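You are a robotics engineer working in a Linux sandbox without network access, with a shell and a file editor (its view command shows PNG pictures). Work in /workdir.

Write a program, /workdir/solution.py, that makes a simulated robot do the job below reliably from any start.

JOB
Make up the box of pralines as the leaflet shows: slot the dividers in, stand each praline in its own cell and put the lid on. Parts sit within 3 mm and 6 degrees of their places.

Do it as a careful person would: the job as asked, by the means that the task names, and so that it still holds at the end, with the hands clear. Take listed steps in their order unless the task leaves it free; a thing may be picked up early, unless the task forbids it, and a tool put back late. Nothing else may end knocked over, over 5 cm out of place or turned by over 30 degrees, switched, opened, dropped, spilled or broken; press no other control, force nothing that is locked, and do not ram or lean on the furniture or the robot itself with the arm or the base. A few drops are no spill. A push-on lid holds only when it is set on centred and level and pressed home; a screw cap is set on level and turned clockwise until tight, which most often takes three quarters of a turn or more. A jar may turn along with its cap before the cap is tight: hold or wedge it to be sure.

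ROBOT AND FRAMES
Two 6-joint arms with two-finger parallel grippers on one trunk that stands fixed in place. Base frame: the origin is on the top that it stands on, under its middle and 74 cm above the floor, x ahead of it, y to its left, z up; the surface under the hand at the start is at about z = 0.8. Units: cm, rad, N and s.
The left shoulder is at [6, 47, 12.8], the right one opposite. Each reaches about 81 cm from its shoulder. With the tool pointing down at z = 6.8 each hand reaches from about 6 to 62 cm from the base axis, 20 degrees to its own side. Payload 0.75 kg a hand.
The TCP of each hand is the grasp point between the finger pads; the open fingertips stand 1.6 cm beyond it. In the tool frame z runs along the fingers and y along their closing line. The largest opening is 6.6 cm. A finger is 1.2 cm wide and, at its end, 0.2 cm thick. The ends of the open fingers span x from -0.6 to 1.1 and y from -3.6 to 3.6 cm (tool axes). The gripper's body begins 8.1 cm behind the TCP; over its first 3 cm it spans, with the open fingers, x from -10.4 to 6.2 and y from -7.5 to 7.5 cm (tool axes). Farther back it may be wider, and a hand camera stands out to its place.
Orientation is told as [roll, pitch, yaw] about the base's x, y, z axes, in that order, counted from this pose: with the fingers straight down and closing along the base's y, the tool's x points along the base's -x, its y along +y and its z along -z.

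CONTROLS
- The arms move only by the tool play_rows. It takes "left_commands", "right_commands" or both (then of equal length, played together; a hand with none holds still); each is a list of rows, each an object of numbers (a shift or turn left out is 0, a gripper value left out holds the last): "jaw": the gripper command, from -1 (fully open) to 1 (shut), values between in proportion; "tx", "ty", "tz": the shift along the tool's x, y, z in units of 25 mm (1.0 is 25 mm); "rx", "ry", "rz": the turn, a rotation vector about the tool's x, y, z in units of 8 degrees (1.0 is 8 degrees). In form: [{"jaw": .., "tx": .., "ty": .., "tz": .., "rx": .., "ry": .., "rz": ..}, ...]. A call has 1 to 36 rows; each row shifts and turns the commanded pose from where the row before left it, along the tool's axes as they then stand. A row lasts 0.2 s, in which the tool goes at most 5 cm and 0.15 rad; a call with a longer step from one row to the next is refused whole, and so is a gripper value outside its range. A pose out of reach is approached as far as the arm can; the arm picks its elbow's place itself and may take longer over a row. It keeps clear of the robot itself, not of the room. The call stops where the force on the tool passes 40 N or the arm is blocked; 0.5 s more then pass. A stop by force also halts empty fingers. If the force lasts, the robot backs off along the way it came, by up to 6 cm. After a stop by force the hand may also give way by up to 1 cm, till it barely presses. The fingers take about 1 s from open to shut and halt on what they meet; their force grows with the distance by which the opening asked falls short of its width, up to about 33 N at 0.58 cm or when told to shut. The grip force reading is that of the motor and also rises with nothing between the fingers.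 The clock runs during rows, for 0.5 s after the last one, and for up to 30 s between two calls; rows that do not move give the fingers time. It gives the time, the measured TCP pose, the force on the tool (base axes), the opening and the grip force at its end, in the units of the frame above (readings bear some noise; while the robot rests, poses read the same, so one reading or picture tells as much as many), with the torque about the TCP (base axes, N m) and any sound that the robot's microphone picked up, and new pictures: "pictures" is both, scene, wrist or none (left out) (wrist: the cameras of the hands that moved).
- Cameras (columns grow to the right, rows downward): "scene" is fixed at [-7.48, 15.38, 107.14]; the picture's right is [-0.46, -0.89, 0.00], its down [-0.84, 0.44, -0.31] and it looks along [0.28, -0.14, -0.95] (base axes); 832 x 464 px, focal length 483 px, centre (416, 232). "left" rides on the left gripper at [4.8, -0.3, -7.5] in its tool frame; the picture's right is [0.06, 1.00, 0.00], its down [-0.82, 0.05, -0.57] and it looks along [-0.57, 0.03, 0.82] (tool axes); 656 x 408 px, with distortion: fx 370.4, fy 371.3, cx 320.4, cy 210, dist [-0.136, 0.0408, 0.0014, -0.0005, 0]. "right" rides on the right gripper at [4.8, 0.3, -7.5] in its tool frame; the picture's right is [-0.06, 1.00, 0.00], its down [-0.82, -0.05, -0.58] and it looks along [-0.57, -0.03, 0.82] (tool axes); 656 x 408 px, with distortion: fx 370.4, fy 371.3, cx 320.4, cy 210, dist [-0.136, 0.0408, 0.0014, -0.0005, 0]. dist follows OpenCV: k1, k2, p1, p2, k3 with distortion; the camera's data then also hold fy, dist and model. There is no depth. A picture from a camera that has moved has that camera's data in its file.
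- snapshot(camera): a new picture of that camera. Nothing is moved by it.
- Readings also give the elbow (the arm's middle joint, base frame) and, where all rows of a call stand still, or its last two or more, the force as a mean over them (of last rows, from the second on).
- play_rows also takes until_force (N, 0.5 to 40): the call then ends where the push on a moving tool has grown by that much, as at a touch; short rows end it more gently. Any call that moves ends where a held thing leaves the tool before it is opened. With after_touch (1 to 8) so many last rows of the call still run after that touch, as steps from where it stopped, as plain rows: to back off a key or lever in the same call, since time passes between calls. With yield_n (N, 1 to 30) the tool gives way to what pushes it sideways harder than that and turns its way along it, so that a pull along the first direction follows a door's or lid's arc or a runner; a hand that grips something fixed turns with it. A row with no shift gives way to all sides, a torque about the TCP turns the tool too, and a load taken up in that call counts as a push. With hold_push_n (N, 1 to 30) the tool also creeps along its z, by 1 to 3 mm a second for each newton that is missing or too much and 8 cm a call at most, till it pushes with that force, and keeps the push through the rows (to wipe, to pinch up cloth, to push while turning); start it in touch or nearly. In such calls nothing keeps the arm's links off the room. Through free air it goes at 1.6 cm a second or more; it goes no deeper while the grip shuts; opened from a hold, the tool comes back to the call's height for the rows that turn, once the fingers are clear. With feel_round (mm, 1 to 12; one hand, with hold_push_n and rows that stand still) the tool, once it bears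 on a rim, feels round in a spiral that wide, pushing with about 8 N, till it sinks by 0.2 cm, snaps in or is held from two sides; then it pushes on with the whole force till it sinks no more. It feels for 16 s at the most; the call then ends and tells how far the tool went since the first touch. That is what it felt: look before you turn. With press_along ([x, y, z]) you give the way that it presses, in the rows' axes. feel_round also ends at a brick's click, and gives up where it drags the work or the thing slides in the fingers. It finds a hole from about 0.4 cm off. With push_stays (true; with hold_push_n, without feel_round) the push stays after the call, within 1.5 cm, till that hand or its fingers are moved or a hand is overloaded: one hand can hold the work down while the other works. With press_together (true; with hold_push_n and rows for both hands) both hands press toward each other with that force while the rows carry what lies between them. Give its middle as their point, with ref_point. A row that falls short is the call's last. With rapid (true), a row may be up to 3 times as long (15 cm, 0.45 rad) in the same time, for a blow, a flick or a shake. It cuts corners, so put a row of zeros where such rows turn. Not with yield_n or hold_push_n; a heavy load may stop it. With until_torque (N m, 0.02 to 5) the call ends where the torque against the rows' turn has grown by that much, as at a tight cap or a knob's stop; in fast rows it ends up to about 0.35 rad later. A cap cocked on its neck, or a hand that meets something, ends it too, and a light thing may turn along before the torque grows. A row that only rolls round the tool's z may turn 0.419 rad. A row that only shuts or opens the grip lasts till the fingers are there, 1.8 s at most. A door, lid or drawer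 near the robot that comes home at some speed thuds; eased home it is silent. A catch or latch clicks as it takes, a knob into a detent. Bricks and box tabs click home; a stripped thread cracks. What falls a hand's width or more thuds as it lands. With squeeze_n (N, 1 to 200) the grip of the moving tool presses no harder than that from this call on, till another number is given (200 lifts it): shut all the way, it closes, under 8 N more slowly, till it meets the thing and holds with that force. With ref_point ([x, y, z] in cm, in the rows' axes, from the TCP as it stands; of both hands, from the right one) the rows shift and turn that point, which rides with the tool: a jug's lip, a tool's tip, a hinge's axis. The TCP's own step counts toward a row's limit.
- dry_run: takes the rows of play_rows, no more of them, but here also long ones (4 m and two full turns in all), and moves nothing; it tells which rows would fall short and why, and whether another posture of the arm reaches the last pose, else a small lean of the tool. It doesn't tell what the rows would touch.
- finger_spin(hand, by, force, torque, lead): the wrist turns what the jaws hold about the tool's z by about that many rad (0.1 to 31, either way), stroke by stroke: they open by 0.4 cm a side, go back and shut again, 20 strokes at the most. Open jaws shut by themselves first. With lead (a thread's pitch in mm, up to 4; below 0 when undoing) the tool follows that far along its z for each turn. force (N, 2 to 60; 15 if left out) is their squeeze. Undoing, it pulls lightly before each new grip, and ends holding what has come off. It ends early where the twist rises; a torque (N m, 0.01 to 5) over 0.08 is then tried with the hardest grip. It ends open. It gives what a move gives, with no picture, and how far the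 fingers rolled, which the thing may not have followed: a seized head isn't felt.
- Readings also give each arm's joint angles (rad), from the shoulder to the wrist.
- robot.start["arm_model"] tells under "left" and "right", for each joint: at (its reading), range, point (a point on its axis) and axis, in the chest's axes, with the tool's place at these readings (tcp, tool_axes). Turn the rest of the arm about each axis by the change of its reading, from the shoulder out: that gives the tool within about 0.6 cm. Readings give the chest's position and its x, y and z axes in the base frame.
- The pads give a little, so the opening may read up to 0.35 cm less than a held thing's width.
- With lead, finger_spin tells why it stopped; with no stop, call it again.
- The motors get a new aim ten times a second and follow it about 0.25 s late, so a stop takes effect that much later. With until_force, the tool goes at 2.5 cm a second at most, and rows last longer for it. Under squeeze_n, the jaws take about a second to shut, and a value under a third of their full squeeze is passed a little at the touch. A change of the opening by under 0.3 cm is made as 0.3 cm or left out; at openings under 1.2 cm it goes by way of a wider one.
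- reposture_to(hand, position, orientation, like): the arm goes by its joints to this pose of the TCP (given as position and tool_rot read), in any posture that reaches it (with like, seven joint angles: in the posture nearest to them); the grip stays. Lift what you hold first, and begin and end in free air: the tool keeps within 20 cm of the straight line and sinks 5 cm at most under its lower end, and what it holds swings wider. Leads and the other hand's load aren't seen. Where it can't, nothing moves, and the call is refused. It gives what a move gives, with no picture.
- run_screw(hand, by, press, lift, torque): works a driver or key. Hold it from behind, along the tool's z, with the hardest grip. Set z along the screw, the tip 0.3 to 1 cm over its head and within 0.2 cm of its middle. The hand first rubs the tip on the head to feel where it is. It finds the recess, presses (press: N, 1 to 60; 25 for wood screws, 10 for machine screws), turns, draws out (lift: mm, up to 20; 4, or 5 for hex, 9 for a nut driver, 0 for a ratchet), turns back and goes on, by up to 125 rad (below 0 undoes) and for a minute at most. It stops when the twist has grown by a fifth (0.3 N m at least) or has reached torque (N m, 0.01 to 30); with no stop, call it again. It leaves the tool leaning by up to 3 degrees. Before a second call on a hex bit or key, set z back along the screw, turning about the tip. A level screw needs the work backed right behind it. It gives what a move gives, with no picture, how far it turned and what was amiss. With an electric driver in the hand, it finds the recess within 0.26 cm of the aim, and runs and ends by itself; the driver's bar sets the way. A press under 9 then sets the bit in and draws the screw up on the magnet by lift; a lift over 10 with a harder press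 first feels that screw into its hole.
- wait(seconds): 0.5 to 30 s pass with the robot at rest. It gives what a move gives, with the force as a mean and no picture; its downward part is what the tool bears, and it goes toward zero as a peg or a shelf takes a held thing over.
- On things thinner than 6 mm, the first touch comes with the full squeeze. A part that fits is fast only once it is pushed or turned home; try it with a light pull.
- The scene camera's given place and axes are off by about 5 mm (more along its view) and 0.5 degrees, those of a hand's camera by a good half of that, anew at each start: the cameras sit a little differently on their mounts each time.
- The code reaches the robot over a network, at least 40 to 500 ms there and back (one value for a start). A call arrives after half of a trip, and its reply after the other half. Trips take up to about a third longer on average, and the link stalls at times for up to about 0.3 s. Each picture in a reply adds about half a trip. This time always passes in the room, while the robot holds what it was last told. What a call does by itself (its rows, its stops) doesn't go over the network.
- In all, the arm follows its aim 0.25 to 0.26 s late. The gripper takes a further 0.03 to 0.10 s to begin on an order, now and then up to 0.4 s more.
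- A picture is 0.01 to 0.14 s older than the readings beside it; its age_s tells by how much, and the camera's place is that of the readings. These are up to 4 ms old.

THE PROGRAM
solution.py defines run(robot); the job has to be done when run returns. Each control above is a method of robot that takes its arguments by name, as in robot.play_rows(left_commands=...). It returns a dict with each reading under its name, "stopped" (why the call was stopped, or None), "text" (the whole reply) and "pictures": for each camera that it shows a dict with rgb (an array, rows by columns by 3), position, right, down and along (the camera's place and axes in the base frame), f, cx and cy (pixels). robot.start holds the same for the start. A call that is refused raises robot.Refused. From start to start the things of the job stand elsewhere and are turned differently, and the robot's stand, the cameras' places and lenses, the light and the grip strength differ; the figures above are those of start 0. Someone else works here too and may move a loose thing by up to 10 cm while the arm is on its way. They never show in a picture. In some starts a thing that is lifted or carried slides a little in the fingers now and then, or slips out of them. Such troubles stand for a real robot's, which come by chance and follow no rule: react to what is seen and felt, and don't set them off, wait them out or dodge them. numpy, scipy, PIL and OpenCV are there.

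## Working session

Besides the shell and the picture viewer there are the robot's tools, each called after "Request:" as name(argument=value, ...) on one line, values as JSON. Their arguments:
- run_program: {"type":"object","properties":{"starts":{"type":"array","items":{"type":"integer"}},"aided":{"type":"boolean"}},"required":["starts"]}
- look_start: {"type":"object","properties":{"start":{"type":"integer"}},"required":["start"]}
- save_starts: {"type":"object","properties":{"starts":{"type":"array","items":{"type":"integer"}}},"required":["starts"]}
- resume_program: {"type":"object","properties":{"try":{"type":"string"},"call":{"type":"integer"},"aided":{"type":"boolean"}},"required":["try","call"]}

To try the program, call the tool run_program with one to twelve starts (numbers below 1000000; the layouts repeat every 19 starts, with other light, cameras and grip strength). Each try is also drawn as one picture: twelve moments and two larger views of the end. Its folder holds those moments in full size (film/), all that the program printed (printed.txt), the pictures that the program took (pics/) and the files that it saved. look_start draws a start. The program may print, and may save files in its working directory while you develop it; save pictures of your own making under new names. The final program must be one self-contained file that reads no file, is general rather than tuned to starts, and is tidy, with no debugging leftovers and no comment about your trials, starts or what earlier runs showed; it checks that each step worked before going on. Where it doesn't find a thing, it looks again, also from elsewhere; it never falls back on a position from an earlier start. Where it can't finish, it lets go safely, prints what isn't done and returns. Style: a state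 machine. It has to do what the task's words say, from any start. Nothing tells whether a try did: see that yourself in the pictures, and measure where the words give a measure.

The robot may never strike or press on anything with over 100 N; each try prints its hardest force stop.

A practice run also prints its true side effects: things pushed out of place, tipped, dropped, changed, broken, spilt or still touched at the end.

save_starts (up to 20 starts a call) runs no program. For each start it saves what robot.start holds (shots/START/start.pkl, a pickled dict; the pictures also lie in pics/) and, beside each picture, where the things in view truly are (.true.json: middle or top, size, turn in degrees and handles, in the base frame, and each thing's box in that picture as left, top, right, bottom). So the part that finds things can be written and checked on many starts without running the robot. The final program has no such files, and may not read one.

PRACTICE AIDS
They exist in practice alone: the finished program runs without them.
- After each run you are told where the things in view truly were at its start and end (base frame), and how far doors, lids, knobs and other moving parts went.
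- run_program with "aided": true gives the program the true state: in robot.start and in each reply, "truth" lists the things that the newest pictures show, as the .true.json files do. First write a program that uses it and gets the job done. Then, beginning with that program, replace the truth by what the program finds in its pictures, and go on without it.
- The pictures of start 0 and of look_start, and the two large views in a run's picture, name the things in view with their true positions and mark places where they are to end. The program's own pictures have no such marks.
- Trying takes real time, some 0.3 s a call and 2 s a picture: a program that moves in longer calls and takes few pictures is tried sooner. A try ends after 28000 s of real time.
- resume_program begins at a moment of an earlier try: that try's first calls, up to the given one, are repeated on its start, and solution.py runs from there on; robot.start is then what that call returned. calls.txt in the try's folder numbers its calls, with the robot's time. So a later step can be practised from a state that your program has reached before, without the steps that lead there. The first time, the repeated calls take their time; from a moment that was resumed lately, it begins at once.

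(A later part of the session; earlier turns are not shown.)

```bash
cd /workdir && wc -l src/* && cat src/90_job.py
```

```text
  101 src/10_geometry.py
   26 src/15_debug.py
  195 src/20_picture.py
  215 src/30_shapes.py
  222 src/35_pralines.py
  218 src/40_arm.py
   45 src/50_calibration.py
  128 src/60_room.py
  125 src/70_planning.py
  412 src/90_job.py
 1687 total
# ---------------------------------------------------------------- the job

SURVEY = {"left": [(14, 14, 0.3), (36, 4, 0.5), (46, 20, 0.3), (44, 38, 0), (22, 30, 0.3)],
          "right": [(14, -10, -0.3), (36, -6, -0.5), (46, -20, -0.3), (44, -42, 0), (28, -44, 0), (22, -26, -0.3)]}


class Job:
    def __init__(self, robot):
        self.robot = robot
        self.left, self.right = self.arms = [Arm(robot, "left"), Arm(robot, "right")]
        self.calibration = Calibration(self.arms)
        self.slotted = []
        self.filled = []
        self.things = []
        self.surveys = self.setbacks = self.centrings = 0
        self.room = self.thing = self.plan = self.grip = self.offset = None

    # ---- looking

    def park(self, arm):
        arm.travel(tool_at((33, 42 * arm.side, 26), 0, 0.1), 18)

    def employ(self, arm):
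        """Have the other hand out of the way."""
        other = self.right if arm is self.left else self.left
        if distance(other.pose[:3, 3], (33, 42 * other.side)) > 3 or other.pose[2, 3] < 20:
            self.park(other)

    def overview(self):
        """Pictures from the scene camera and from both hands, wherever they are."""
        scene = Picture(self.robot.snapshot(camera="scene")["pictures"]["scene"])
        record(scene)  #D
        return [scene] + [arm.look() for arm in self.arms]

    def sight(self, arm, name, shape, view, span=1.0):
        """Look at a fixed thing from a viewpoint and, if it is there, calibrate by it."""
        arm.travel(arm.viewpoint(self.calibration.pose_of(name)[:3, 3] + 2 * UP, *view), 8)
        picture = arm.look()
        pose = invert(picture.pose) @ self.calibration.pose_of(name)
        fit = shape.search(picture, pose, span)
        note(name, arm.name, picture.index, fit.share, fit.agreeing, mm(difference(picture.pose @ fit.pose, self.calibration.pose_of(name))))  #D
        if fit.share > 0.75 and fit.agreeing > 60:
            self.calibration.add(name, picture, fit)
            return True
        return False

    def locate(self, picture, name, shape):
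        """The pose of a fixed thing as a hand sees it from where it is now."""
        expected = self.calibration.pose_of(name)
        fit = shape.fit(picture, invert(picture.pose) @ expected, (0.15, 0.006), (6, 4, 3, 2))
        note("  locate", name, picture.index, fit.share, fit.agreeing, mm(difference(picture.arm.pose, picture.pose @ fit.pose @ invert(expected) @ picture.arm.pose))[:3])  #D
        return picture.pose @ fit.pose if fit.agreeing > 25 else expected

    # ---- states

    def set_up_cameras(self):
        for arm in self.arms:
            self.park(arm)
            wide = arm.look()
            arm.open_to(1.4)
            arm.mount = fit_mount([wide, arm.look()], arm.mount)
            arm.open_to(WIDEST)
        return self.find_box

    def find_box(self):
        self.pictures = self.overview()
        patches = sorted((patch for p in self.pictures for patch in blue_patches(p)), key=lambda patch: -patch[3])
        for patch in patches[:4]:
            self.calibration.places["box"] = np.array(patch[:3])
            if self.sight(self.right, "box", BoxShape(), (32, 0, -0.1), 3.5):
                return self.calibrate
        raise Setback("the box was not found")

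    def calibrate(self):
        for arm in (self.right, self.left):
            seen = arm is self.right or self.sight(arm, "box", BoxShape(), (32, 0, -0.1), 3.5)
            for view in ((27, -0.6, 0), (25, 0.7, 0), (24, 0, 0.3)):
                seen += self.sight(arm, "box", BoxShape(), view, (3.5, 2, 1, 1)[seen])
            if seen < 3:
                raise Setback(f"the {arm.name} hand does not see the box well")
            if arm is self.right:
                self.park(arm)
        return self.survey

    def survey(self):
        """Look over the whole table with both hands."""
        STATE["tag"] = "survey"  #D
        self.pictures, swing = [], 0.4 * np.sin(2.2 * self.surveys)
        self.surveys += 1
        for arm in (self.left, self.right):
            self.employ(arm)
            for x, y, twist in SURVEY[arm.name]:
                arm.travel(arm.viewpoint(np.array([x, y, 0.0]), 35, twist + swing, -0.25), 18)
                self.pictures.append(arm.look())
        self.park(self.right)
        self.room = self.left.room = self.right.room = Room(self.pictures, self.calibration.pose_of("box"))
        self.things = self.room.spot(self.pictures)
        note("things", [(t.kind.name[:2], round(float(t.merit)), t.place[:2].round()) for t in self.things])  #D
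        return self.find_rack if len(self.slotted) < len(DIVIDERS) else self.choose

    def find_rack(self):
        box, shape = self.calibration.places["box"], RackShape(DIVIDERS)
        patches = [patch for p in self.pictures for patch in wooden_patches(p) if distance(patch, box) > 15]
        for patch in sorted(patches, key=lambda patch: distance(patch, box))[:4]:
            self.calibration.places["rack"] = np.r_[patch[:2], box[2]]
            if self.sight(self.left, "rack", shape, (28, 0, -0.1), 3) and self.sight(self.left, "rack", shape, (22, -0.9, 0)):
                return self.post_watch
        raise Setback("the rack was not found")

    def divider_grip(self, divider):
        """The tool's pose in the divider's frame: as upright as the arm's reach allows."""
        slot = shift(z=4) @ self.calibration.pose_of("box") @ divider.in_box
        pinch = shift(0, -1.0 if divider.long else 0, DIVIDER_HEIGHT - 0.95)
        grips = [pinch @ tool_at((0, 0, 0), -np.pi / 2, lean) @ shift(-0.22, 0, -1.55) for lean in np.radians([0, 8, 16, 24, 30])]
        return next((grip for grip in grips if self.left.chain.reaches(slot @ grip, 2.5)), grips[-1])

    def post_watch(self):
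        """Set the right hand where it sees the face of the next dividers and is out of the left one's way."""
        box, long = self.calibration.pose_of("box"), DIVIDERS[len(self.slotted)].long
        work = [shift(z=rise) @ box @ d.in_box @ self.divider_grip(d) for d in DIVIDERS if d.long == long for rise in (0, d.show_height + 1)]
        twist = self.calibration.places["box"][2] + (0.7 if long else 1.5) - bearing(box[:3, 3] - self.right.chain.shoulder)
        views = [self.right.viewpoint(box[:3, 3] + 2.5 * UP, gap, twist, 0.25) for gap in range(28, 46)]
        view = next((view for view in views if min(gap_between_hands(view, pose) for pose in work) > 5), views[-1])
        note("watch gap", 28 + [v is view for v in views].index(True))  #D
        self.right.travel(view, 14)
        return self.take_divider

    def take_divider(self):
        divider, arm = DIVIDERS[len(self.slotted)], self.left
        STATE["tag"] = f"div{len(self.slotted)}"  #D
        grip = self.divider_grip(divider)
        arm.open_to(1.8)
        arm.travel(shift(z=1.6) @ self.calibration.pose_of("rack") @ divider.in_rack @ grip, 8)
        slot = self.locate(arm.look(), "rack", RackShape(DIVIDERS[len(self.slotted):])) @ divider.in_rack
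        arm.approach(slot @ grip, 0.12, 3)
        arm.squeeze(200)
        note("  grip", arm.opening, arm.grip_force)  #D
        self.grip = to_pose(to_vector(invert(slot) @ arm.pose @ invert(grip)) * [0, 1, 1, 1, 0, 0]) @ grip
        arm.move(shift(z=3) @ arm.pose, speed=1)
        return self.slot_divider

    def watch_divider(self, divider, box, expected, spans=()):
        """Fit the divider as the right hand sees it, near an expected pose in the box."""
        picture, tool = self.right.look(), invert(box) @ self.left.pose
        seen = invert(picture.pose) @ self.locate(picture, "box", BoxShape(self.slotted))
        fit = fit_divider(picture, seen, self.slotted, divider, expected, tool, spans)
        LOG[-1]["extra"] = dict(box=seen, div=fit.pose, k=len(self.slotted), tool=tool)  #D
        note("  watch", fit.share, fit.agreeing, "slip", mm(to_vector(self.grip @ invert(tool) @ fit.pose))[1:4], "at", mm(to_vector(invert(divider.in_box) @ fit.pose)))  #D
        return fit

    def slot_divider(self):
        """Lead the lower end of the tilted divider into its slot and against the wall, then level the divider down."""
        divider, arm = DIVIDERS[len(self.slotted)], self.left
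        box, tilt, aside = self.calibration.pose_of("box"), 0.5 / divider.half_length, 0.08 * np.sin(2.1 * self.setbacks)

        def tool_for(along, height, pitch, slot=divider.in_box):
            return box @ slot @ shift(aside, along, height) @ turn(x=pitch) @ self.grip

        def miss(goal):
            return difference(arm.pose, goal)[:3] @ (box @ divider.in_box)[:3, :3]

        arm.travel(tool_for(0.3, divider.show_height, tilt, (divider if divider.long else DIVIDERS[2]).in_box), min(9, arm.pose[2, 3] + 1))
        box = self.locate(arm.look(), "box", BoxShape(self.slotted))
        tool = invert(box) @ arm.pose
        held = self.watch_divider(divider, box, tool @ invert(self.grip), (0.6, 1.5))
        if held.share < 0.45 or held.agreeing < 25:
            raise Setback("the divider is not in the fingers")
        slip = to_vector(invert(held.pose) @ tool @ invert(self.grip)) * [0, 1, 1, 1, 0, 0]
        self.grip = to_pose(slip * np.where(np.abs(slip) < [1, 0.15, 0.15, 0.008, 1, 1], 0.5, 1)) @ self.grip
        if not divider.long:
            arm.move(tool_for(0.3, 3.5, tilt))
            box = self.locate(arm.look(), "box", BoxShape(self.slotted))
        above, inside = tool_for(0.2, 2.75, tilt), tool_for(-0.2, 1.45, tilt)
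        arm.approach(above, origin=unit(difference(above, inside)[:3]))
        arm.move(inside, speed=0.2, trust=0)
        note("  P2", 10 * miss(inside), arm.reply["left_wrist_force"])  #D
        aside -= 0.8 * miss(inside)[0]
        arm.move(tool_for(-0.22, 0.95, 0.8 * tilt), tool_for(-0.03, 0.45, 0), speed=0.2, trust=0)
        note("  P3", 10 * (miss(tool_for(-0.03, 0.45, 0)) + [aside, 0, 0]), arm.reply["left_wrist_force"])  #D
        if miss(tool_for(0, 0.45, 0))[2] < 0.35:
            arm.move(tool_for(0.03, -0.45, 0), speed=0.25, trust=0)
        note("  P4", mm(to_vector(invert(box @ divider.in_box) @ arm.pose @ invert(self.grip))), arm.reply["left_wrist_force"])  #D
        if miss(tool_for(0, 0, 0))[2] > 0.3 or not is_seated(divider, self.watch_divider(divider, box, divider.in_box)):
            arm.move(tool_for(0, 3.3, 0), speed=0.6, trust=0)
            raise Setback("the divider did not go into its slots")
        arm.open_to(1.3)
        arm.move(shift(z=4) @ arm.pose, speed=1)
        self.slotted.append(divider)
        self.setbacks = 0
        if len(self.slotted) == len(DIVIDERS):
            return self.choose
        return self.take_divider if DIVIDERS[len(self.slotted)].long == divider.long else self.post_watch

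    # ---- pralines and lid

    def empty_cells(self, kind):
        return [(0, 0)] if kind is LID else [cell for cell in PATTERN if PATTERN[cell] is kind and cell not in self.filled]

    def box_shape(self, *held):
        """The box with all that is in it, and with things held over it."""
        return BoxShape(self.slotted, [(*cell, PATTERN[cell].seat_height) for cell in self.filled]
                        + [apply(invert(self.room.box), thing.place) for thing in held])

    def plan_move(self, arms):
        others = [other for other in self.things if distance(other.place, self.thing.place) > 2.2]
        planner = Planner(self.room, self.arms, self.thing, others)
        return best_plan(plan for arm in arms for plan in planner.plans(arm, self.empty_cells(self.thing.kind)))

    def close_views(self, arm, place, back):
        """Three poses from which a hand sees a place, from as different sides as are handy."""
        outward = bearing(place - arm.chain.shoulder)
        views = [(tool_at(place, outward + twist, lean) @ shift(1.5, 0, -back), 0.04 * twist ** 2 + 0.5 * lean ** 2)
                 for twist, lean in product(np.linspace(-1.6, 1.6, 9), (-0.2, 0, 0.2, 0.4, 0.55))]
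        views = [(pose, cost) for pose, cost in views if arm.chain.reaches(pose) and self.room.is_clear(pose)]
        if not views:
            return [arm.viewpoint(place, 2 * back + 12, twist, 0.1) for twist in (0, -0.7, 0.7)]
        rays, costs = unit(np.array([place - (pose @ arm.mount)[:3, 3] for pose, _ in views])), np.array([cost for _, cost in views])
        chosen = [costs.argmin()]
        while len(chosen) < 3:
            chosen.append((np.linalg.norm(rays[:, None] - rays[chosen], axis=2).min(1).clip(0, 0.45) - costs).argmax())
        return [views[k][0] for k in chosen]

    def choose(self):
        """Pick what to fetch next, in the leaflet's order."""
        kind = next(kind for kind in PRALINES + [LID] if self.empty_cells(kind))
        self.thing = max((thing for thing in self.things if thing.kind is kind), key=lambda thing: thing.merit, default=None)
        if self.thing is None:
            raise Setback(f"no {kind.name} is in sight", self.survey)
        return self.inspect

    def inspect(self):
        """Look at the chosen thing from close by, and plan its move."""
        kind, place, pictures = self.thing.kind, self.thing.place, []
        STATE["tag"] = f"inspect {kind.name}"  #D
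        self.things = [thing for thing in self.things if thing is not self.thing]
        rough = self.plan_move(self.arms)
        if rough is None:
            raise Setback(f"a {kind.name} is out of reach", self.choose)
        arm = rough.arm
        self.employ(arm)
        arm.open_to(WIDEST)
        for view in self.close_views(arm, place, 11 if kind is LID else 7):
            arm.travel(view, 8.5)
            pictures.append(arm.look())
        spotted = self.room.spot(pictures)
        seeds = distinct([thing for thing in spotted if distance(thing.place, place) < 6] + [Thing(kind, shift(*place), 0, -UP)])
        near = [search_body(pictures, seed.kind, seed.guesses()) for seed in seeds]
        note("  inspect", pictures[0].index, [(t.kind.name[:2], round(float(t.merit), 1), t.place, round(np.degrees(tilt_of(t.pose)))) for t in near], "expected", place)  #D
        near = [thing for thing in near if thing.merit > thing.kind.least_merit]
        self.thing = min((thing for thing in near if thing.kind is kind), key=lambda thing: distance(thing.place, place), default=None)
        if self.thing is None:
            arm.travel(arm.viewpoint(place, 32, 0, -0.25), 8.5)
            self.things = distinct([thing for thing in self.room.spot([arm.look()]) if distance(thing.place, place) > 2] + self.things)
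            raise Setback(f"the {kind.name} is not where it was", self.choose)
        self.things = distinct([self.thing] + near + self.things + spotted)
        self.plan = self.plan_move([arm]) or self.plan_move(self.arms)
        if self.plan is None:
            self.thing.merit = 0
            raise Setback(f"no way was found to move the {kind.name}", self.choose)
        note("  plan", arm.name, float(self.plan.cost), self.plan.cell, self.plan.goal[:3, 3], np.degrees([tilt_of(self.plan.goal)]), [np.degrees(arm.chain.to_polar(x @ self.plan.grip)[3:]) for x in (self.thing.pose, self.plan.goal)])  #D
        return self.take

    def holds(self):
        return self.plan.arm.opening > 1.5 and self.plan.arm.opening < 2 * self.thing.kind.body.radius + 0.6

    def take(self):
        arm, kind = self.plan.arm, self.thing.kind
        STATE["tag"] = f"take {kind.name}"  #D
        self.employ(arm)
        arm.open_to(2 * kind.body.radius + GRIP_PLAY)
        arm.travel(shift(z=3) @ self.thing.pose @ self.plan.grip, 7.5)
        seen = refine_body([arm.look()], kind, [self.thing.pose], (0.3, 0.3, 0.05, 0.002, 0.002, 0.002 if kind in ROUND else 0.05))
        note("  before", len(LOG) - 1, float(seen.merit), mm(difference(seen.pose, self.thing.pose)))  #D
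        LOG[-1]["extra"] = dict(kind=kind.name, pose=seen.pose)  #D
        if seen.merit < 0.6 * kind.least_merit:
            raise Setback(f"the {kind.name} has moved", self.inspect)
        arm.approach(seen.pose @ self.plan.grip, 0.1, 3)
        arm.squeeze(kind.squeeze)
        note("  grip", arm.opening, arm.grip_force)  #D
        if not self.holds():
            arm.open_to(2 * kind.body.radius + GRIP_PLAY)
            raise Setback(f"the fingers missed the {kind.name}", self.inspect)
        self.grip = invert(seen.pose) @ arm.pose
        self.grip = self.grip @ shift(y=invert(self.grip)[1, 3])
        self.grip[:3, :3] = self.plan.grip[:3, :3]
        self.things = [thing for thing in self.things if thing is not self.thing]
        arm.move(shift(z=3) @ arm.pose, speed=1)
        return self.put_lid if kind is LID else self.put

    def hover(self, rise, height, leeway):
        """Carry the thing over its goal and see how it sits in the fingers; give the goal as the hand sees it."""
        arm, kind, goal = self.plan.arm, self.thing.kind, self.plan.goal
        if self.holds():
            arm.travel(shift(z=rise) @ goal @ self.grip, height)
        if not self.holds():
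            self.thing = Thing(kind, shift(*arm.pose[:2, 3], self.thing.place[2]))
            raise Setback(f"the {kind.name} slipped out of the fingers", self.inspect)
        picture = arm.look()
        held = refine_body([picture], kind, [arm.pose @ invert(self.grip)], leeway)
        note("  held", picture.index, float(held.merit), arm.opening, mm(difference(held.pose, arm.pose @ invert(self.grip))))  #D
        LOG[-1]["extra"] = dict(kind=kind.name, pose=held.pose)  #D
        if held.merit > 0.4 * kind.least_merit:
            self.grip = invert(held.pose) @ arm.pose
        return self.locate(picture, "box", self.box_shape(held)) @ invert(self.room.box) @ goal if self.plan.cell else goal

    def put(self):
        """Set the praline down, on the table or as deep in its cell as the fingers fit between the dividers."""
        arm, kind, cell = self.plan.arm, self.thing.kind, self.plan.cell
        STATE["tag"] = f"put {kind.name}"  #D
        goal = self.hover(3, 8.5, (0.06, 0.06, 0.3, 0.002, 0.002, 0.002))
        rise = max(0.1, self.room.least_rise(self.plan.goal @ self.grip, arm.opening + 0.1))
        arm.approach(shift(z=rise + 0.45) @ goal @ self.grip, 0.06 if cell else 0.15)
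        arm.move(shift(z=rise) @ goal @ self.grip, speed=0.25, trust=0)
        note("  down", float(rise), mm(difference(arm.pose, shift(z=rise) @ goal @ self.grip))[:3], arm.reply[f"{arm.name}_wrist_force"])  #D
        arm.open_to(arm.opening + 0.34 if cell else 2 * kind.body.radius + GRIP_PLAY)
        note("  opened", arm.opening, mm(difference(arm.pose, shift(z=rise) @ goal @ self.grip))[:3])  #D
        arm.move(shift(z=0.8) @ arm.pose, shift(z=3.5) @ arm.pose, speed=0.6, trust=0)
        if not cell:
            self.thing = Thing(kind, shift(*goal[:2, 3], kind.body.height / 2))
            return self.inspect
        self.filled.append(cell)
        self.centrings = 0
        return self.check_cell

    def see_cell(self):
        """The middle of the cell as the hand over it sees it, and the praline in it."""
        kind, picture = self.thing.kind, self.plan.arm.look()
        seat = self.locate(picture, "box", self.box_shape()) @ shift(*self.plan.cell, kind.seat_height)
        seen = refine_body([picture], kind, [seat], (0.3, 0.3, 0.02, 0.002, 0.002, 0.002 if kind in ROUND else 0.1), 0.45)
        LOG[-1]["extra"] = dict(kind=kind.name, pose=seen.pose, cell=self.plan.cell)  #D
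        note("  CELL", kind.name, self.plan.cell, picture.index, float(seen.merit), mm(to_vector(invert(seat) @ seen.pose)))  #D
        return seat, seen

    def check_cell(self):
        kind, cell = self.thing.kind, self.plan.cell
        STATE["tag"] = f"check {kind.name}"  #D
        self.plan.arm.open_to(WIDEST)
        seat, seen = self.see_cell()
        self.offset = to_vector(invert(seat) @ seen.pose)
        if (np.hypot(*self.offset[:2]) > 0.19 or abs(self.offset[5]) > 0.06) and self.centrings < 4:
            return self.centre
        self.setbacks = 0
        return self.choose

    def centre(self):
        """Push a praline into the middle of its cell by closing the fingers on its top."""
        kind, cell, across = self.thing.kind, self.plan.cell, bearing(self.offset)
        STATE["tag"] = f"centre {kind.name}"  #D
        self.centrings += 1
        seat = self.room.box @ shift(*cell, kind.seat_height)
        across = bearing(seat[:3, 0]) + (across if kind in ROUND else across - wrap(across, np.pi / 2))
        planner = Planner(self.room, self.arms, Thing(kind, seat), [])
        plan = best_plan(plan for arm in self.arms for plan in planner.centrings(arm, cell, across))
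        if plan is None:
            return self.choose
        self.plan, arm = plan, plan.arm
        opening = 2 * (kind.body.radius + np.hypot(*self.offset[:2])) + 0.3
        rise = self.room.least_rise(seat @ plan.grip, opening)
        self.employ(arm)
        arm.open_to(opening)
        arm.travel(shift(z=3) @ seat @ plan.grip, min(8, arm.pose[2, 3]) if distance(arm.pose[:3, 3], seat[:3, 3]) < 2 else 8)
        tool = self.locate(arm.look(), "box", self.box_shape()) @ invert(self.room.box) @ seat @ plan.grip
        arm.approach(shift(z=rise) @ tool, 0.06)
        arm.squeeze(kind.squeeze)
        note("  centre", arm.name, float(rise), arm.opening, arm.grip_force)  #D
        arm.open_to(max(arm.opening + 0.5, opening - 0.4))
        arm.move(shift(z=0.8) @ arm.pose, shift(z=3.5) @ arm.pose, speed=0.6, trust=0)
        return self.check_cell

    def put_lid(self):
        arm = self.plan.arm
        STATE["tag"] = "put lid"  #D
        goal = self.hover(3.5, 9.5, (0.15, 0.15, 0.15, 0.03, 0.03, 0.06))
        arm.approach(shift(z=2.2) @ goal @ self.grip)
        arm.look()  #D
        for rise in (1.5, 1.0, 0.5, 0, -0.4):  #D
            arm.move(shift(z=rise) @ goal @ self.grip, speed=0.3, trust=0)  #D
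            note("  lid", rise, mm(difference(arm.pose, goal @ self.grip)), arm.reply[f"{arm.name}_wrist_force"], arm.reply["text"][-120:] if "sound" in arm.reply["text"] else "")  #D
        arm.look()  #D
        arm.open_to(WIDEST)
        arm.move(shift(z=5) @ arm.pose, speed=1)
        for view in self.close_views(arm, goal[:3, 3], 11):  #D
            arm.travel(view, 10)  #D
            arm.look()  #D
        return self.finish

    def finish(self):
        for arm in self.arms:
            self.park(arm)


def is_seated(divider, fit):
    offset = to_vector(invert(divider.in_box) @ fit.pose)
    return fit.share > 0.4 and offset[2] + abs(offset[3]) * divider.half_length < 0.22


def run(robot):
    robot = Spy(robot)  #D
    job = Job(robot)
    state = job.set_up_cameras
    try:  #D
      while state and job.setbacks < 8:
        try:
            note("STATE", state.__name__, robot.calls, robot.clock)  #D
            state = state()
        except Setback as setback:
            state = setback.state or state
            job.setbacks += 1
            print("SETBACK", setback)
    finally:  #D
        robot.save(); note('calls', robot.calls, 'clock', robot.clock)  #D
        print(" " * 3000)  #D
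```

```bash
cd /workdir && cat src/40_arm.py src/60_room.py
```

```text
# ---------------------------------------------------------------- arms

MOVING_JOINTS = [0, 1, 3, 4, 5, 6]
FRICTION = np.array([2.7, 11, 5, 3, 3, 2.5]) / 1000  # how far each joint trails its command
SAG = np.array([0, 15, 5, 0, 0, 0]) / 1000  # how far its load draws it off
WIDEST = 6.6
ROW_UNITS = np.repeat([2.5, np.radians(8)], 3)


class Chain:
    """The kinematics of one arm."""

    def __init__(self, model, chest):
        self.home = np.array(model["at"])[MOVING_JOINTS]
        self.limits = np.array(model["range"])[MOVING_JOINTS]
        self.points = np.array(model["point"])[MOVING_JOINTS] + chest
        self.axes = unit(np.array(model["axis"])[MOVING_JOINTS])
        self.tool = shift(*(chest + model["tcp"]))
        self.tool[:3, :3] = Rotation.from_matrix(np.array(model["tool_axes"]).T).as_matrix()
        self.shoulder = self.points[1]
        self.wrist = apply(invert(self.tool), self.points[4])
        self.upper_arm, self.forearm = np.linalg.norm(np.diff(self.points[[1, 2, 4]], axis=0), axis=1)

    def links(self, joints):
        """How each link has moved from where it was at the start."""
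        links = [np.eye(4)]
        for point, axis, angle in zip(self.points, self.axes, joints - self.home):
            link = turn(*(axis * angle))
            link[:3, 3] = point - link[:3, :3] @ point
            links.append(links[-1] @ link)
        return np.array(links[1:])

    def pose(self, joints):
        return self.links(joints)[-1] @ self.tool

    def jacobian(self, joints):
        links = self.links(joints)
        axes = np.einsum("nij,nj->ni", links[:, :3, :3], self.axes)
        points = np.einsum("nij,nj->ni", links[:, :3, :3], self.points) + links[:, :3, 3]
        return np.r_[np.cross(axes, (links[-1] @ self.tool)[:3, 3] - points).T, axes.T]

    def solve(self, pose, joints):
        """The joint angles next to the given ones that put the tool at pose."""
        for _ in range(25):
            jacobian, error = self.jacobian(joints), difference(pose, self.pose(joints))
            step = np.linalg.solve(jacobian.T @ jacobian + 1e-5 * np.eye(6), jacobian.T @ error)
            joints = joints + step * 0.4 / max(0.4, np.abs(step).max())
            if np.abs(step).max() < 1e-4:
                break
        return joints

    def slack(self, pose):
        """How far the arm is from being stretched out with the tool at pose."""
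        return self.upper_arm + self.forearm - np.linalg.norm(apply(pose, self.wrist) - self.shoulder)

    def reaches(self, pose, spare=0.8):
        """Whether a pose is well within the joints' ranges and away from a straight wrist."""
        wrist = apply(pose, self.wrist) - self.shoulder
        length, outward = np.linalg.norm(wrist), unit(wrist * [1, 1, 0])
        if length > self.upper_arm + self.forearm - spare or wrist @ outward < 10:
            return False
        pitch = np.arcsin(wrist[2] / length) - np.arccos(
            (length ** 2 + self.forearm ** 2 - self.upper_arm ** 2) / (2 * length * self.forearm))
        forearm = np.cos(pitch) * outward + np.sin(pitch) * UP
        bend_axis = np.cross(forearm, pose[:3, 2])
        return (0.3 < np.arccos(forearm @ pose[:3, 2]) < 2.08 and bend_axis @ np.cross(UP, outward) > 0.15
                and unit(bend_axis) @ pose[:3, 1] > -0.9)

    def to_polar(self, pose):
        """A pose as radius, bearing and height about the shoulder, with the tool's lean and twist."""
        place = pose[:3, 3] - self.shoulder * [1, 1, 0]
        facing = turn(z=-bearing(place)) @ pose
        axis = np.cross(-UP, facing[:3, 2])
        lean = unit(axis) * np.arccos(np.clip(-facing[2, 2], -1, 1))
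        twist = bearing(-(turn(*-lean) @ facing)[:3, 0])
        return np.array([np.hypot(*place[:2]), bearing(place), place[2], lean[0], lean[1], twist])

    def from_polar(self, polar):
        radius, angle, height, lean_x, lean_y, twist = polar
        return (on_table(*self.shoulder[:2], angle) @ shift(radius, 0, height) @ turn(lean_x, lean_y)
                @ turn(z=twist) @ POINTING_DOWN)


class Arm:
    """One arm, moved by true poses: its joint errors and the lag from friction are made up for."""

    def __init__(self, robot, name):
        self.robot, self.name = robot, name
        self.side = 1 if name == "left" else -1
        self.chain = Chain(robot.start["arm_model"][name], np.array(robot.start["chest position"]))
        self.joint_errors = np.zeros(6)
        self.read(robot.start)
        self.command = self.joints
        self.ways = np.zeros(6)
        self.mount = to_pose(MOUNTS[name])
        self.room = None

    def read(self, reply):
        self.reading = shift(*reply[f"{self.name}_position"])
        self.reading[:3, :3] = Rotation.from_euler("xyz", reply[f"{self.name}_tool_rot"]).as_matrix()
        self.reading = self.reading @ POINTING_DOWN
        self.joints = self.chain.solve(self.reading, np.array(reply[f"{self.name}_joint angles"])[MOVING_JOINTS])
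        self.opening = reply[f"{self.name}_opening"]
        self.grip_force = reply[f"{self.name}_grip_force"]
        self.reply = reply  #D

    @property
    def pose(self):
        return self.chain.pose(self.joints + self.joint_errors)

    def play(self, rows, **options):
        for first in range(0, len(rows), 36):
            reply = self.robot.play_rows(**{f"{self.name}_commands": rows[first:first + 36]}, **options)
            self.read(reply)
            if reply["stopped"]:
                self.command = self.joints
                raise Setback(f"the {self.name} arm was stopped: {reply['stopped']}")

    def joints_for(self, pose):
        """The readings at which the tool is truly at a pose."""
        return self.chain.solve(pose, self.joints + self.joint_errors) - self.joint_errors

    def command_for(self, joints, ways):
        """The command under which the joints, moving in the given ways, come to these angles."""
        load = np.hypot(*(apply(self.chain.pose(joints), self.chain.wrist) - self.chain.shoulder)[:2]) / 42
        return joints - SAG * [0, load, 1, 1, 1, 1] + ways * FRICTION * [1, load, 1, 1, 1, 1]

    def follow(self, path, trust=0.7):
        """Go through joint angles, and put a share of what is missed at the end down to drift of the command."""
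        rows, last, ways = [], self.joints, np.zeros(6)
        for joints in path:
            change = joints - last
            moving = np.abs(change) > np.where(change * self.ways < 0, 0.001 + 0.35 * FRICTION, 0.0015)
            self.ways = np.where(moving, np.sign(change), self.ways)
            ways, last = np.where(moving, self.ways, ways), np.where(moving, joints, last)
            command = np.where(ways != 0, self.command_for(joints, ways), self.command)
            step = to_vector(invert(self.chain.pose(self.command)) @ self.chain.pose(command)) / ROW_UNITS
            pieces = int(max(np.linalg.norm(step[:3]) / 1.9, np.linalg.norm(step[3:]) / 1.0)) + 1
            rows += [dict(zip(("tx", "ty", "tz", "rx", "ry", "rz"), (step / pieces).tolist()))] * pieces
            self.command = command
        self.play(rows + [{}])
        if trust:
            LAGS.append((self.name, self.joints.copy(), ways, self.joints - path[-1], len(rows), STATE["tag"]))  #D
            self.command = np.clip(self.command + trust * np.abs(ways) * (self.joints - path[-1]),
                                   self.command_for(self.joints, -1.5), self.command_for(self.joints, 1.5))

    def move(self, *goals, speed=2.5, **options):
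        """Go along straight lines through poses, at speed cm a row, easing into the last."""
        path, pose, joints = [], self.pose, self.joints + self.joint_errors
        for goal in goals:
            change = difference(goal, pose)
            count = int(np.ceil(max(np.linalg.norm(change[:3]) / speed, np.linalg.norm(change[3:]) / 0.1, 1)))
            shares = np.arange(1, count + 1) / count
            if goal is goals[-1]:
                shares = np.r_[shares[:-1], 1 - 0.4 / count, 1 - 0.12 / count, 1]
            for share in shares:
                joints = self.chain.solve(self.within_reach(nudge(pose, share * change)), joints)
                path.append(joints - self.joint_errors)
            pose = goal
        self.follow(path, **options)

    def travel(self, goal, height, speed=3.5, **options):
        """Swing round the shoulder to a pose, no lower on the way than height."""
        start, end = (self.chain.to_polar(pose) for pose in (self.pose, goal))
        corners = [start.copy(), end.copy()]
        for corner in corners:
            corner[2] = max(corner[2], height)
        count = int(np.ceil(np.abs((corners[1] - corners[0]) / [3, 0.06, 3, 0.08, 0.08, 0.1]).max() * 3.5 / speed))
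        poses = [self.chain.from_polar(polar) for polar in np.linspace(*corners, count + 1)]
        if self.room:
            poses = [self.room.make_way(pose) for pose in poses]
        self.move(*poses[int(start[2] >= height):len(poses) - int(end[2] >= height)], goal, speed=speed * 1.3, **options)

    def approach(self, goal, tolerance=0.07, tries=5, origin=UP):
        """Come to a pose from a little way off, again and again, until the tool is close enough to it."""
        target = self.joints_for(goal)
        run_up = self.joints_for(self.within_reach(shift(*origin) @ goal)) - target
        run_up = np.where(run_up < 0, -1, 1) * np.maximum(np.abs(run_up), 0.008)
        for count in range(tries):
            self.follow([target + share * run_up for share in (1, 1, 1, 0.7, 0.45, 0.2, 0)], 1.4 / (2 + count))
            error = difference(goal, self.pose)
            if np.abs(error * [1, 1, 0.4, 4, 4, 8]).max() < tolerance * (1 + 0.15 * count):
                break
        note("  approach", count + 1, error * np.repeat([10, 57.3], 3))  #D
        self.check_arrival(goal, 0.8)

    def check_arrival(self, goal, tolerance):
        if np.linalg.norm(difference(goal, self.pose)[:3]) > tolerance:
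            self.command = self.joints
            raise Setback(f"the {self.name} hand did not get to its place")

    def viewpoint(self, target, gap, twist=0.0, lean=0.0):
        """A pose from which the camera looks at a place, twisted and leant from looking outward."""
        pose = tool_at((0, 0, 0), bearing(target - self.chain.shoulder) + twist, lean)
        camera = pose @ self.mount
        return self.within_reach(shift(*(target - camera[:3, 3] - gap * camera[:3, 2])) @ pose, 1.5)

    def within_reach(self, pose, spare=0.4):
        """The pose, drawn level towards the shoulder as far as needed."""
        inward = unit((self.chain.shoulder - apply(pose, self.chain.wrist)) * [1, 1, 0])
        for _ in range(5):
            pose = shift(*(inward * max(0.0, spare - self.chain.slack(pose)))) @ pose
        return pose

    def open_to(self, width):
        self.play([{"jaw": float(np.clip(1 - 2 * width / WIDEST, -1, 1))}])

    def squeeze(self, force):
        self.play([{"jaw": 1.0}], squeeze_n=force)

    def look(self):
        picture = Picture(self.robot.snapshot(camera=self.name)["pictures"][self.name], self)
        record(picture)  #D
        return picture


MOUNTS = {"left": np.array([4.625, -0.19, -7.629, -0.49, -0.462, 1.46]),
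          "right": np.array([4.688, 0.236, -7.522, -0.469, -0.499, 1.574])}
# ---------------------------------------------------------------- keeping clear

HAND_BODY = np.array([*product(np.linspace(-10.4, 6.2, 6), np.linspace(-7.5, 7.5, 5), (-8.1, -11.1)),
                      *product((-5, 0, 5), (-5, 0, 5), (-15, -19, -23)),
                      *product((-2.9, 1.8), (-6.5, 0, 6.5), (-5.5,)), (6.5, 0, -6.0)])
HAND = np.r_[HAND_BODY, [(0, y, z) for y in (-2, 2) for z in (-2.5, 1.5)]]
TIPS = shift(0.22, 0, 1.55)  # the middle of the fingertips in the tool's frame
LEAFLET_LEAN, LEAFLET_WIDTH = np.radians(33), 41
POSTS = np.array([(0, 0, 3.5), (6, 47, 6.5), (6, -47, 6.5)])  # x, y and radius of the trunk and of the arms' feet


def finger_points(opening):
    """Points on the edges of the last 3 cm of both fingers, in the tool's frame."""
    return np.array([(x, side * (opening / 2 + y), 1.55 - back) for back in (0, 0.15, 0.3, 0.5, 0.75, 1, 1.5, 2.2, 3) for side in (1, -1)
                     for x in (-0.38 - 0.3 * back, 0.22, 0.8 + 0.19 * back) for y in (0, 0.2 + 0.44 * back)])


def gap_between_hands(one, other):
    return np.linalg.norm(apply(one, HAND)[:, None] - apply(other, HAND), axis=2).min()


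def on_map(chart, places):
    return sample(chart, ((np.asarray(places)[..., :2] - MAP[0, 0, :2]) / MAP_STEP)[..., ::-1])


def distances_to(mask):
    return MAP_STEP * cv2.distanceTransform((~mask).astype(np.uint8), cv2.DIST_L2, 5)


def distinct(things):
    """The things without those that lie where an earlier one does."""
    kept = []
    for thing in things:
        if all(distance(thing.place, other.place) > 2.2 for other in kept):
            kept.append(thing)
    return kept


class Room:
    """The table as seen in a set of pictures: where it is bare, and where the slab, the leaflet and the wall are."""

    def __init__(self, pictures, box):
        self.box = box
        views = [(picture.arm, *picture.from_above(0.7)) for picture in pictures]
        bare, known = np.zeros((2, *MAP.shape[:2]), bool)
        for arm, rgb, seen in views:
            usual = np.median(np.concatenate([np.log(own[mask] + 4) for owner, own, mask in views if owner is arm]) @ [1, -1, 0])
            logs = cv2.GaussianBlur(np.log(rgb + 4), (0, 0), 0.8)
            bare |= seen & (logs @ [1, -1, 0] < min(usual, -0.06) + 0.05) & (logs @ [0, 1, -1] < 0.5) & (logs @ [0, 1, -1] > 0)
            known |= seen
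        bulky = cv2.morphologyEx((known & ~bare).astype(np.uint8), cv2.MORPH_OPEN, np.ones((17, 17), np.uint8)) > 0
        self.gaps = distances_to(bulky) - distances_to(~bulky)
        self.elbow_room = distances_to(bulky | ~known)
        self.far_end = MAP[bare.sum(1) > 60, 0, 0].max()
        self.leaflet = self.find_leaflet()
        self.debug = bare, known, bulky  #D

    def find_leaflet(self):
        """The pose of the middle of the leaflet's foot: a strip of its width behind the box is covered, the rim of it is not."""
        probes = lattice((2, 1), (LEAFLET_WIDTH / 2 + 2, 1), (0, 1)) + [0.5, 0.5, 0]
        weights = np.where((probes[:, 0] > 0) & (np.abs(probes[:, 1]) < LEAFLET_WIDTH / 2), 1, -1)
        trials = np.array([self.box @ on_table(x + 24, y, yaw) for x, y, yaw in lattice((10, 0.7), (16, 1), (0.28, 0.04))])
        covered = on_map(self.gaps, probes @ trials[:, :3, :3].swapaxes(1, 2) + trials[:, None, :3, 3]) < 0
        return trials[(covered @ weights).argmax()]

    def is_open(self, place):
        """Whether a loose thing may stand at a place, rather than it being part of the leaflet or of the box's holder."""
        x, y, _ = apply(invert(self.leaflet), place)
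        across, along, _ = np.abs(apply(invert(self.box), place))
        return (x < -0.5 or abs(y) > LEAFLET_WIDTH / 2 + 1) and (across > 9.2 or along > 11.2) and place[0] < self.far_end

    def in_box(self, place):
        return (np.abs(apply(invert(self.box), place))[:2] < (6.3, 8.3)).all()

    def is_clear(self, tool, margin=1.3):
        """Whether a hand keeps clear of the table, of bulky things, the wall, the robot's posts and the leaflet."""
        body = apply(tool, HAND_BODY)
        x, y, z = apply(invert(self.leaflet), np.r_[body, apply(tool, [(0, -4, 1.6), (0, 4, 1.6)])]).T
        by_leaflet = (z * np.sin(LEAFLET_LEAN) - x * np.cos(LEAFLET_LEAN) < margin) & (np.abs(y) < LEAFLET_WIDTH / 2 + margin) & (z < 26)
        by_posts = np.linalg.norm(body[:, None, :2] - POSTS[:, :2], axis=2) < POSTS[:, 2] + margin
        too_low = body[:, 2] < margin + RIM * (on_map(self.gaps, body) < 2.5)
        return not (by_leaflet.any() or by_posts.any() or too_low.any() or body[:, 0].max() > self.far_end - margin)

    def make_way(self, tool):
        """A pose on a hand's way, drawn towards the middle of the table until it is clear."""
        for _ in range(15):
            if self.is_clear(tool, 1.0):
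                break
            tool = shift(0.6 * np.sign(self.box[0, 3] - tool[0, 3]), 0, 0.2) @ tool
        return tool

    def finger_room(self, tool, opening, others=()):
        """The least gap between the open hand and the table, the slab, the box and other pralines."""
        points = apply(tool, finger_points(opening))
        x, y, z = apply(invert(self.box), points).T
        to_walls = np.minimum(np.abs(wrap(x - PITCH / 2, PITCH)), np.abs(wrap(y, PITCH))) - 0.11
        gap = np.min([points[:, 2], np.maximum(on_map(self.gaps, points), points[:, 2] - SLAB),
                      np.max([to_walls, z - RIM, np.abs(x) - 6.6, np.abs(y) - 8.6], 0)])
        for part, radius in ((points, 1.6), (apply(tool, HAND_BODY), 3.0)) if others else ():
            gap = min(gap, np.linalg.norm(part[:, None] - [other.place for other in others], axis=2).min() - radius)
        return gap

    def least_rise(self, tool, opening):
        """How much a tool has to be raised for its fingers to fit."""
        return next((rise for rise in np.arange(0, 2, 0.05) if self.finger_room(shift(z=rise) @ tool, opening) > 0.02), 2)

    def free_places(self, things):
        """Places on the bare table, and how far each is from the nearest thing."""
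        places = MAP[::6, ::6].reshape(-1, 3)
        room = on_map(self.elbow_room, places)
        for thing in things:
            room = np.minimum(room, np.linalg.norm((places - thing.place)[:, :2], axis=1) - (11.5 if thing.kind is LID else 1.5))
        return places[room > 2.7], room[room > 2.7]

    def spot(self, pictures):
        """The pralines and the lid as they show in pictures, the surest first."""
        found = []
        for picture in pictures:
            for blob in spot_blobs(picture, PRALINES, 1.9) + spot_blobs(picture, [LID], LID_HEIGHT + 1.15):
                if self.is_open(blob.place):
                    turns = attitudes(blob.kind)[{LID: slice(0, 36), LAYERED: slice(0, 11, 3)}.get(blob.kind, slice(0, 1))]
                    starts = np.concatenate([shift(*place) @ turns for place in blob.guesses()])
                    reach = round(170 / np.linalg.norm(blob.place - picture.pose[:3, 3]))
                    poses, scores = fit_body([picture], blob.kind.body, starts, (0.5, 0.5, 0.1, 0.1, 0.1, 0.1),
                                             [max(2, int(reach * share)) for share in (1, 1, 0.7, 0.45, 0.3)])
                    if scores.max() > 1.5:
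                        found.append(Thing(blob.kind, stood_up(poses[scores.argmax()]), blob.merit * scores.max(), blob.ray))
        return distinct(sorted(found, key=lambda thing: -thing.merit))
```

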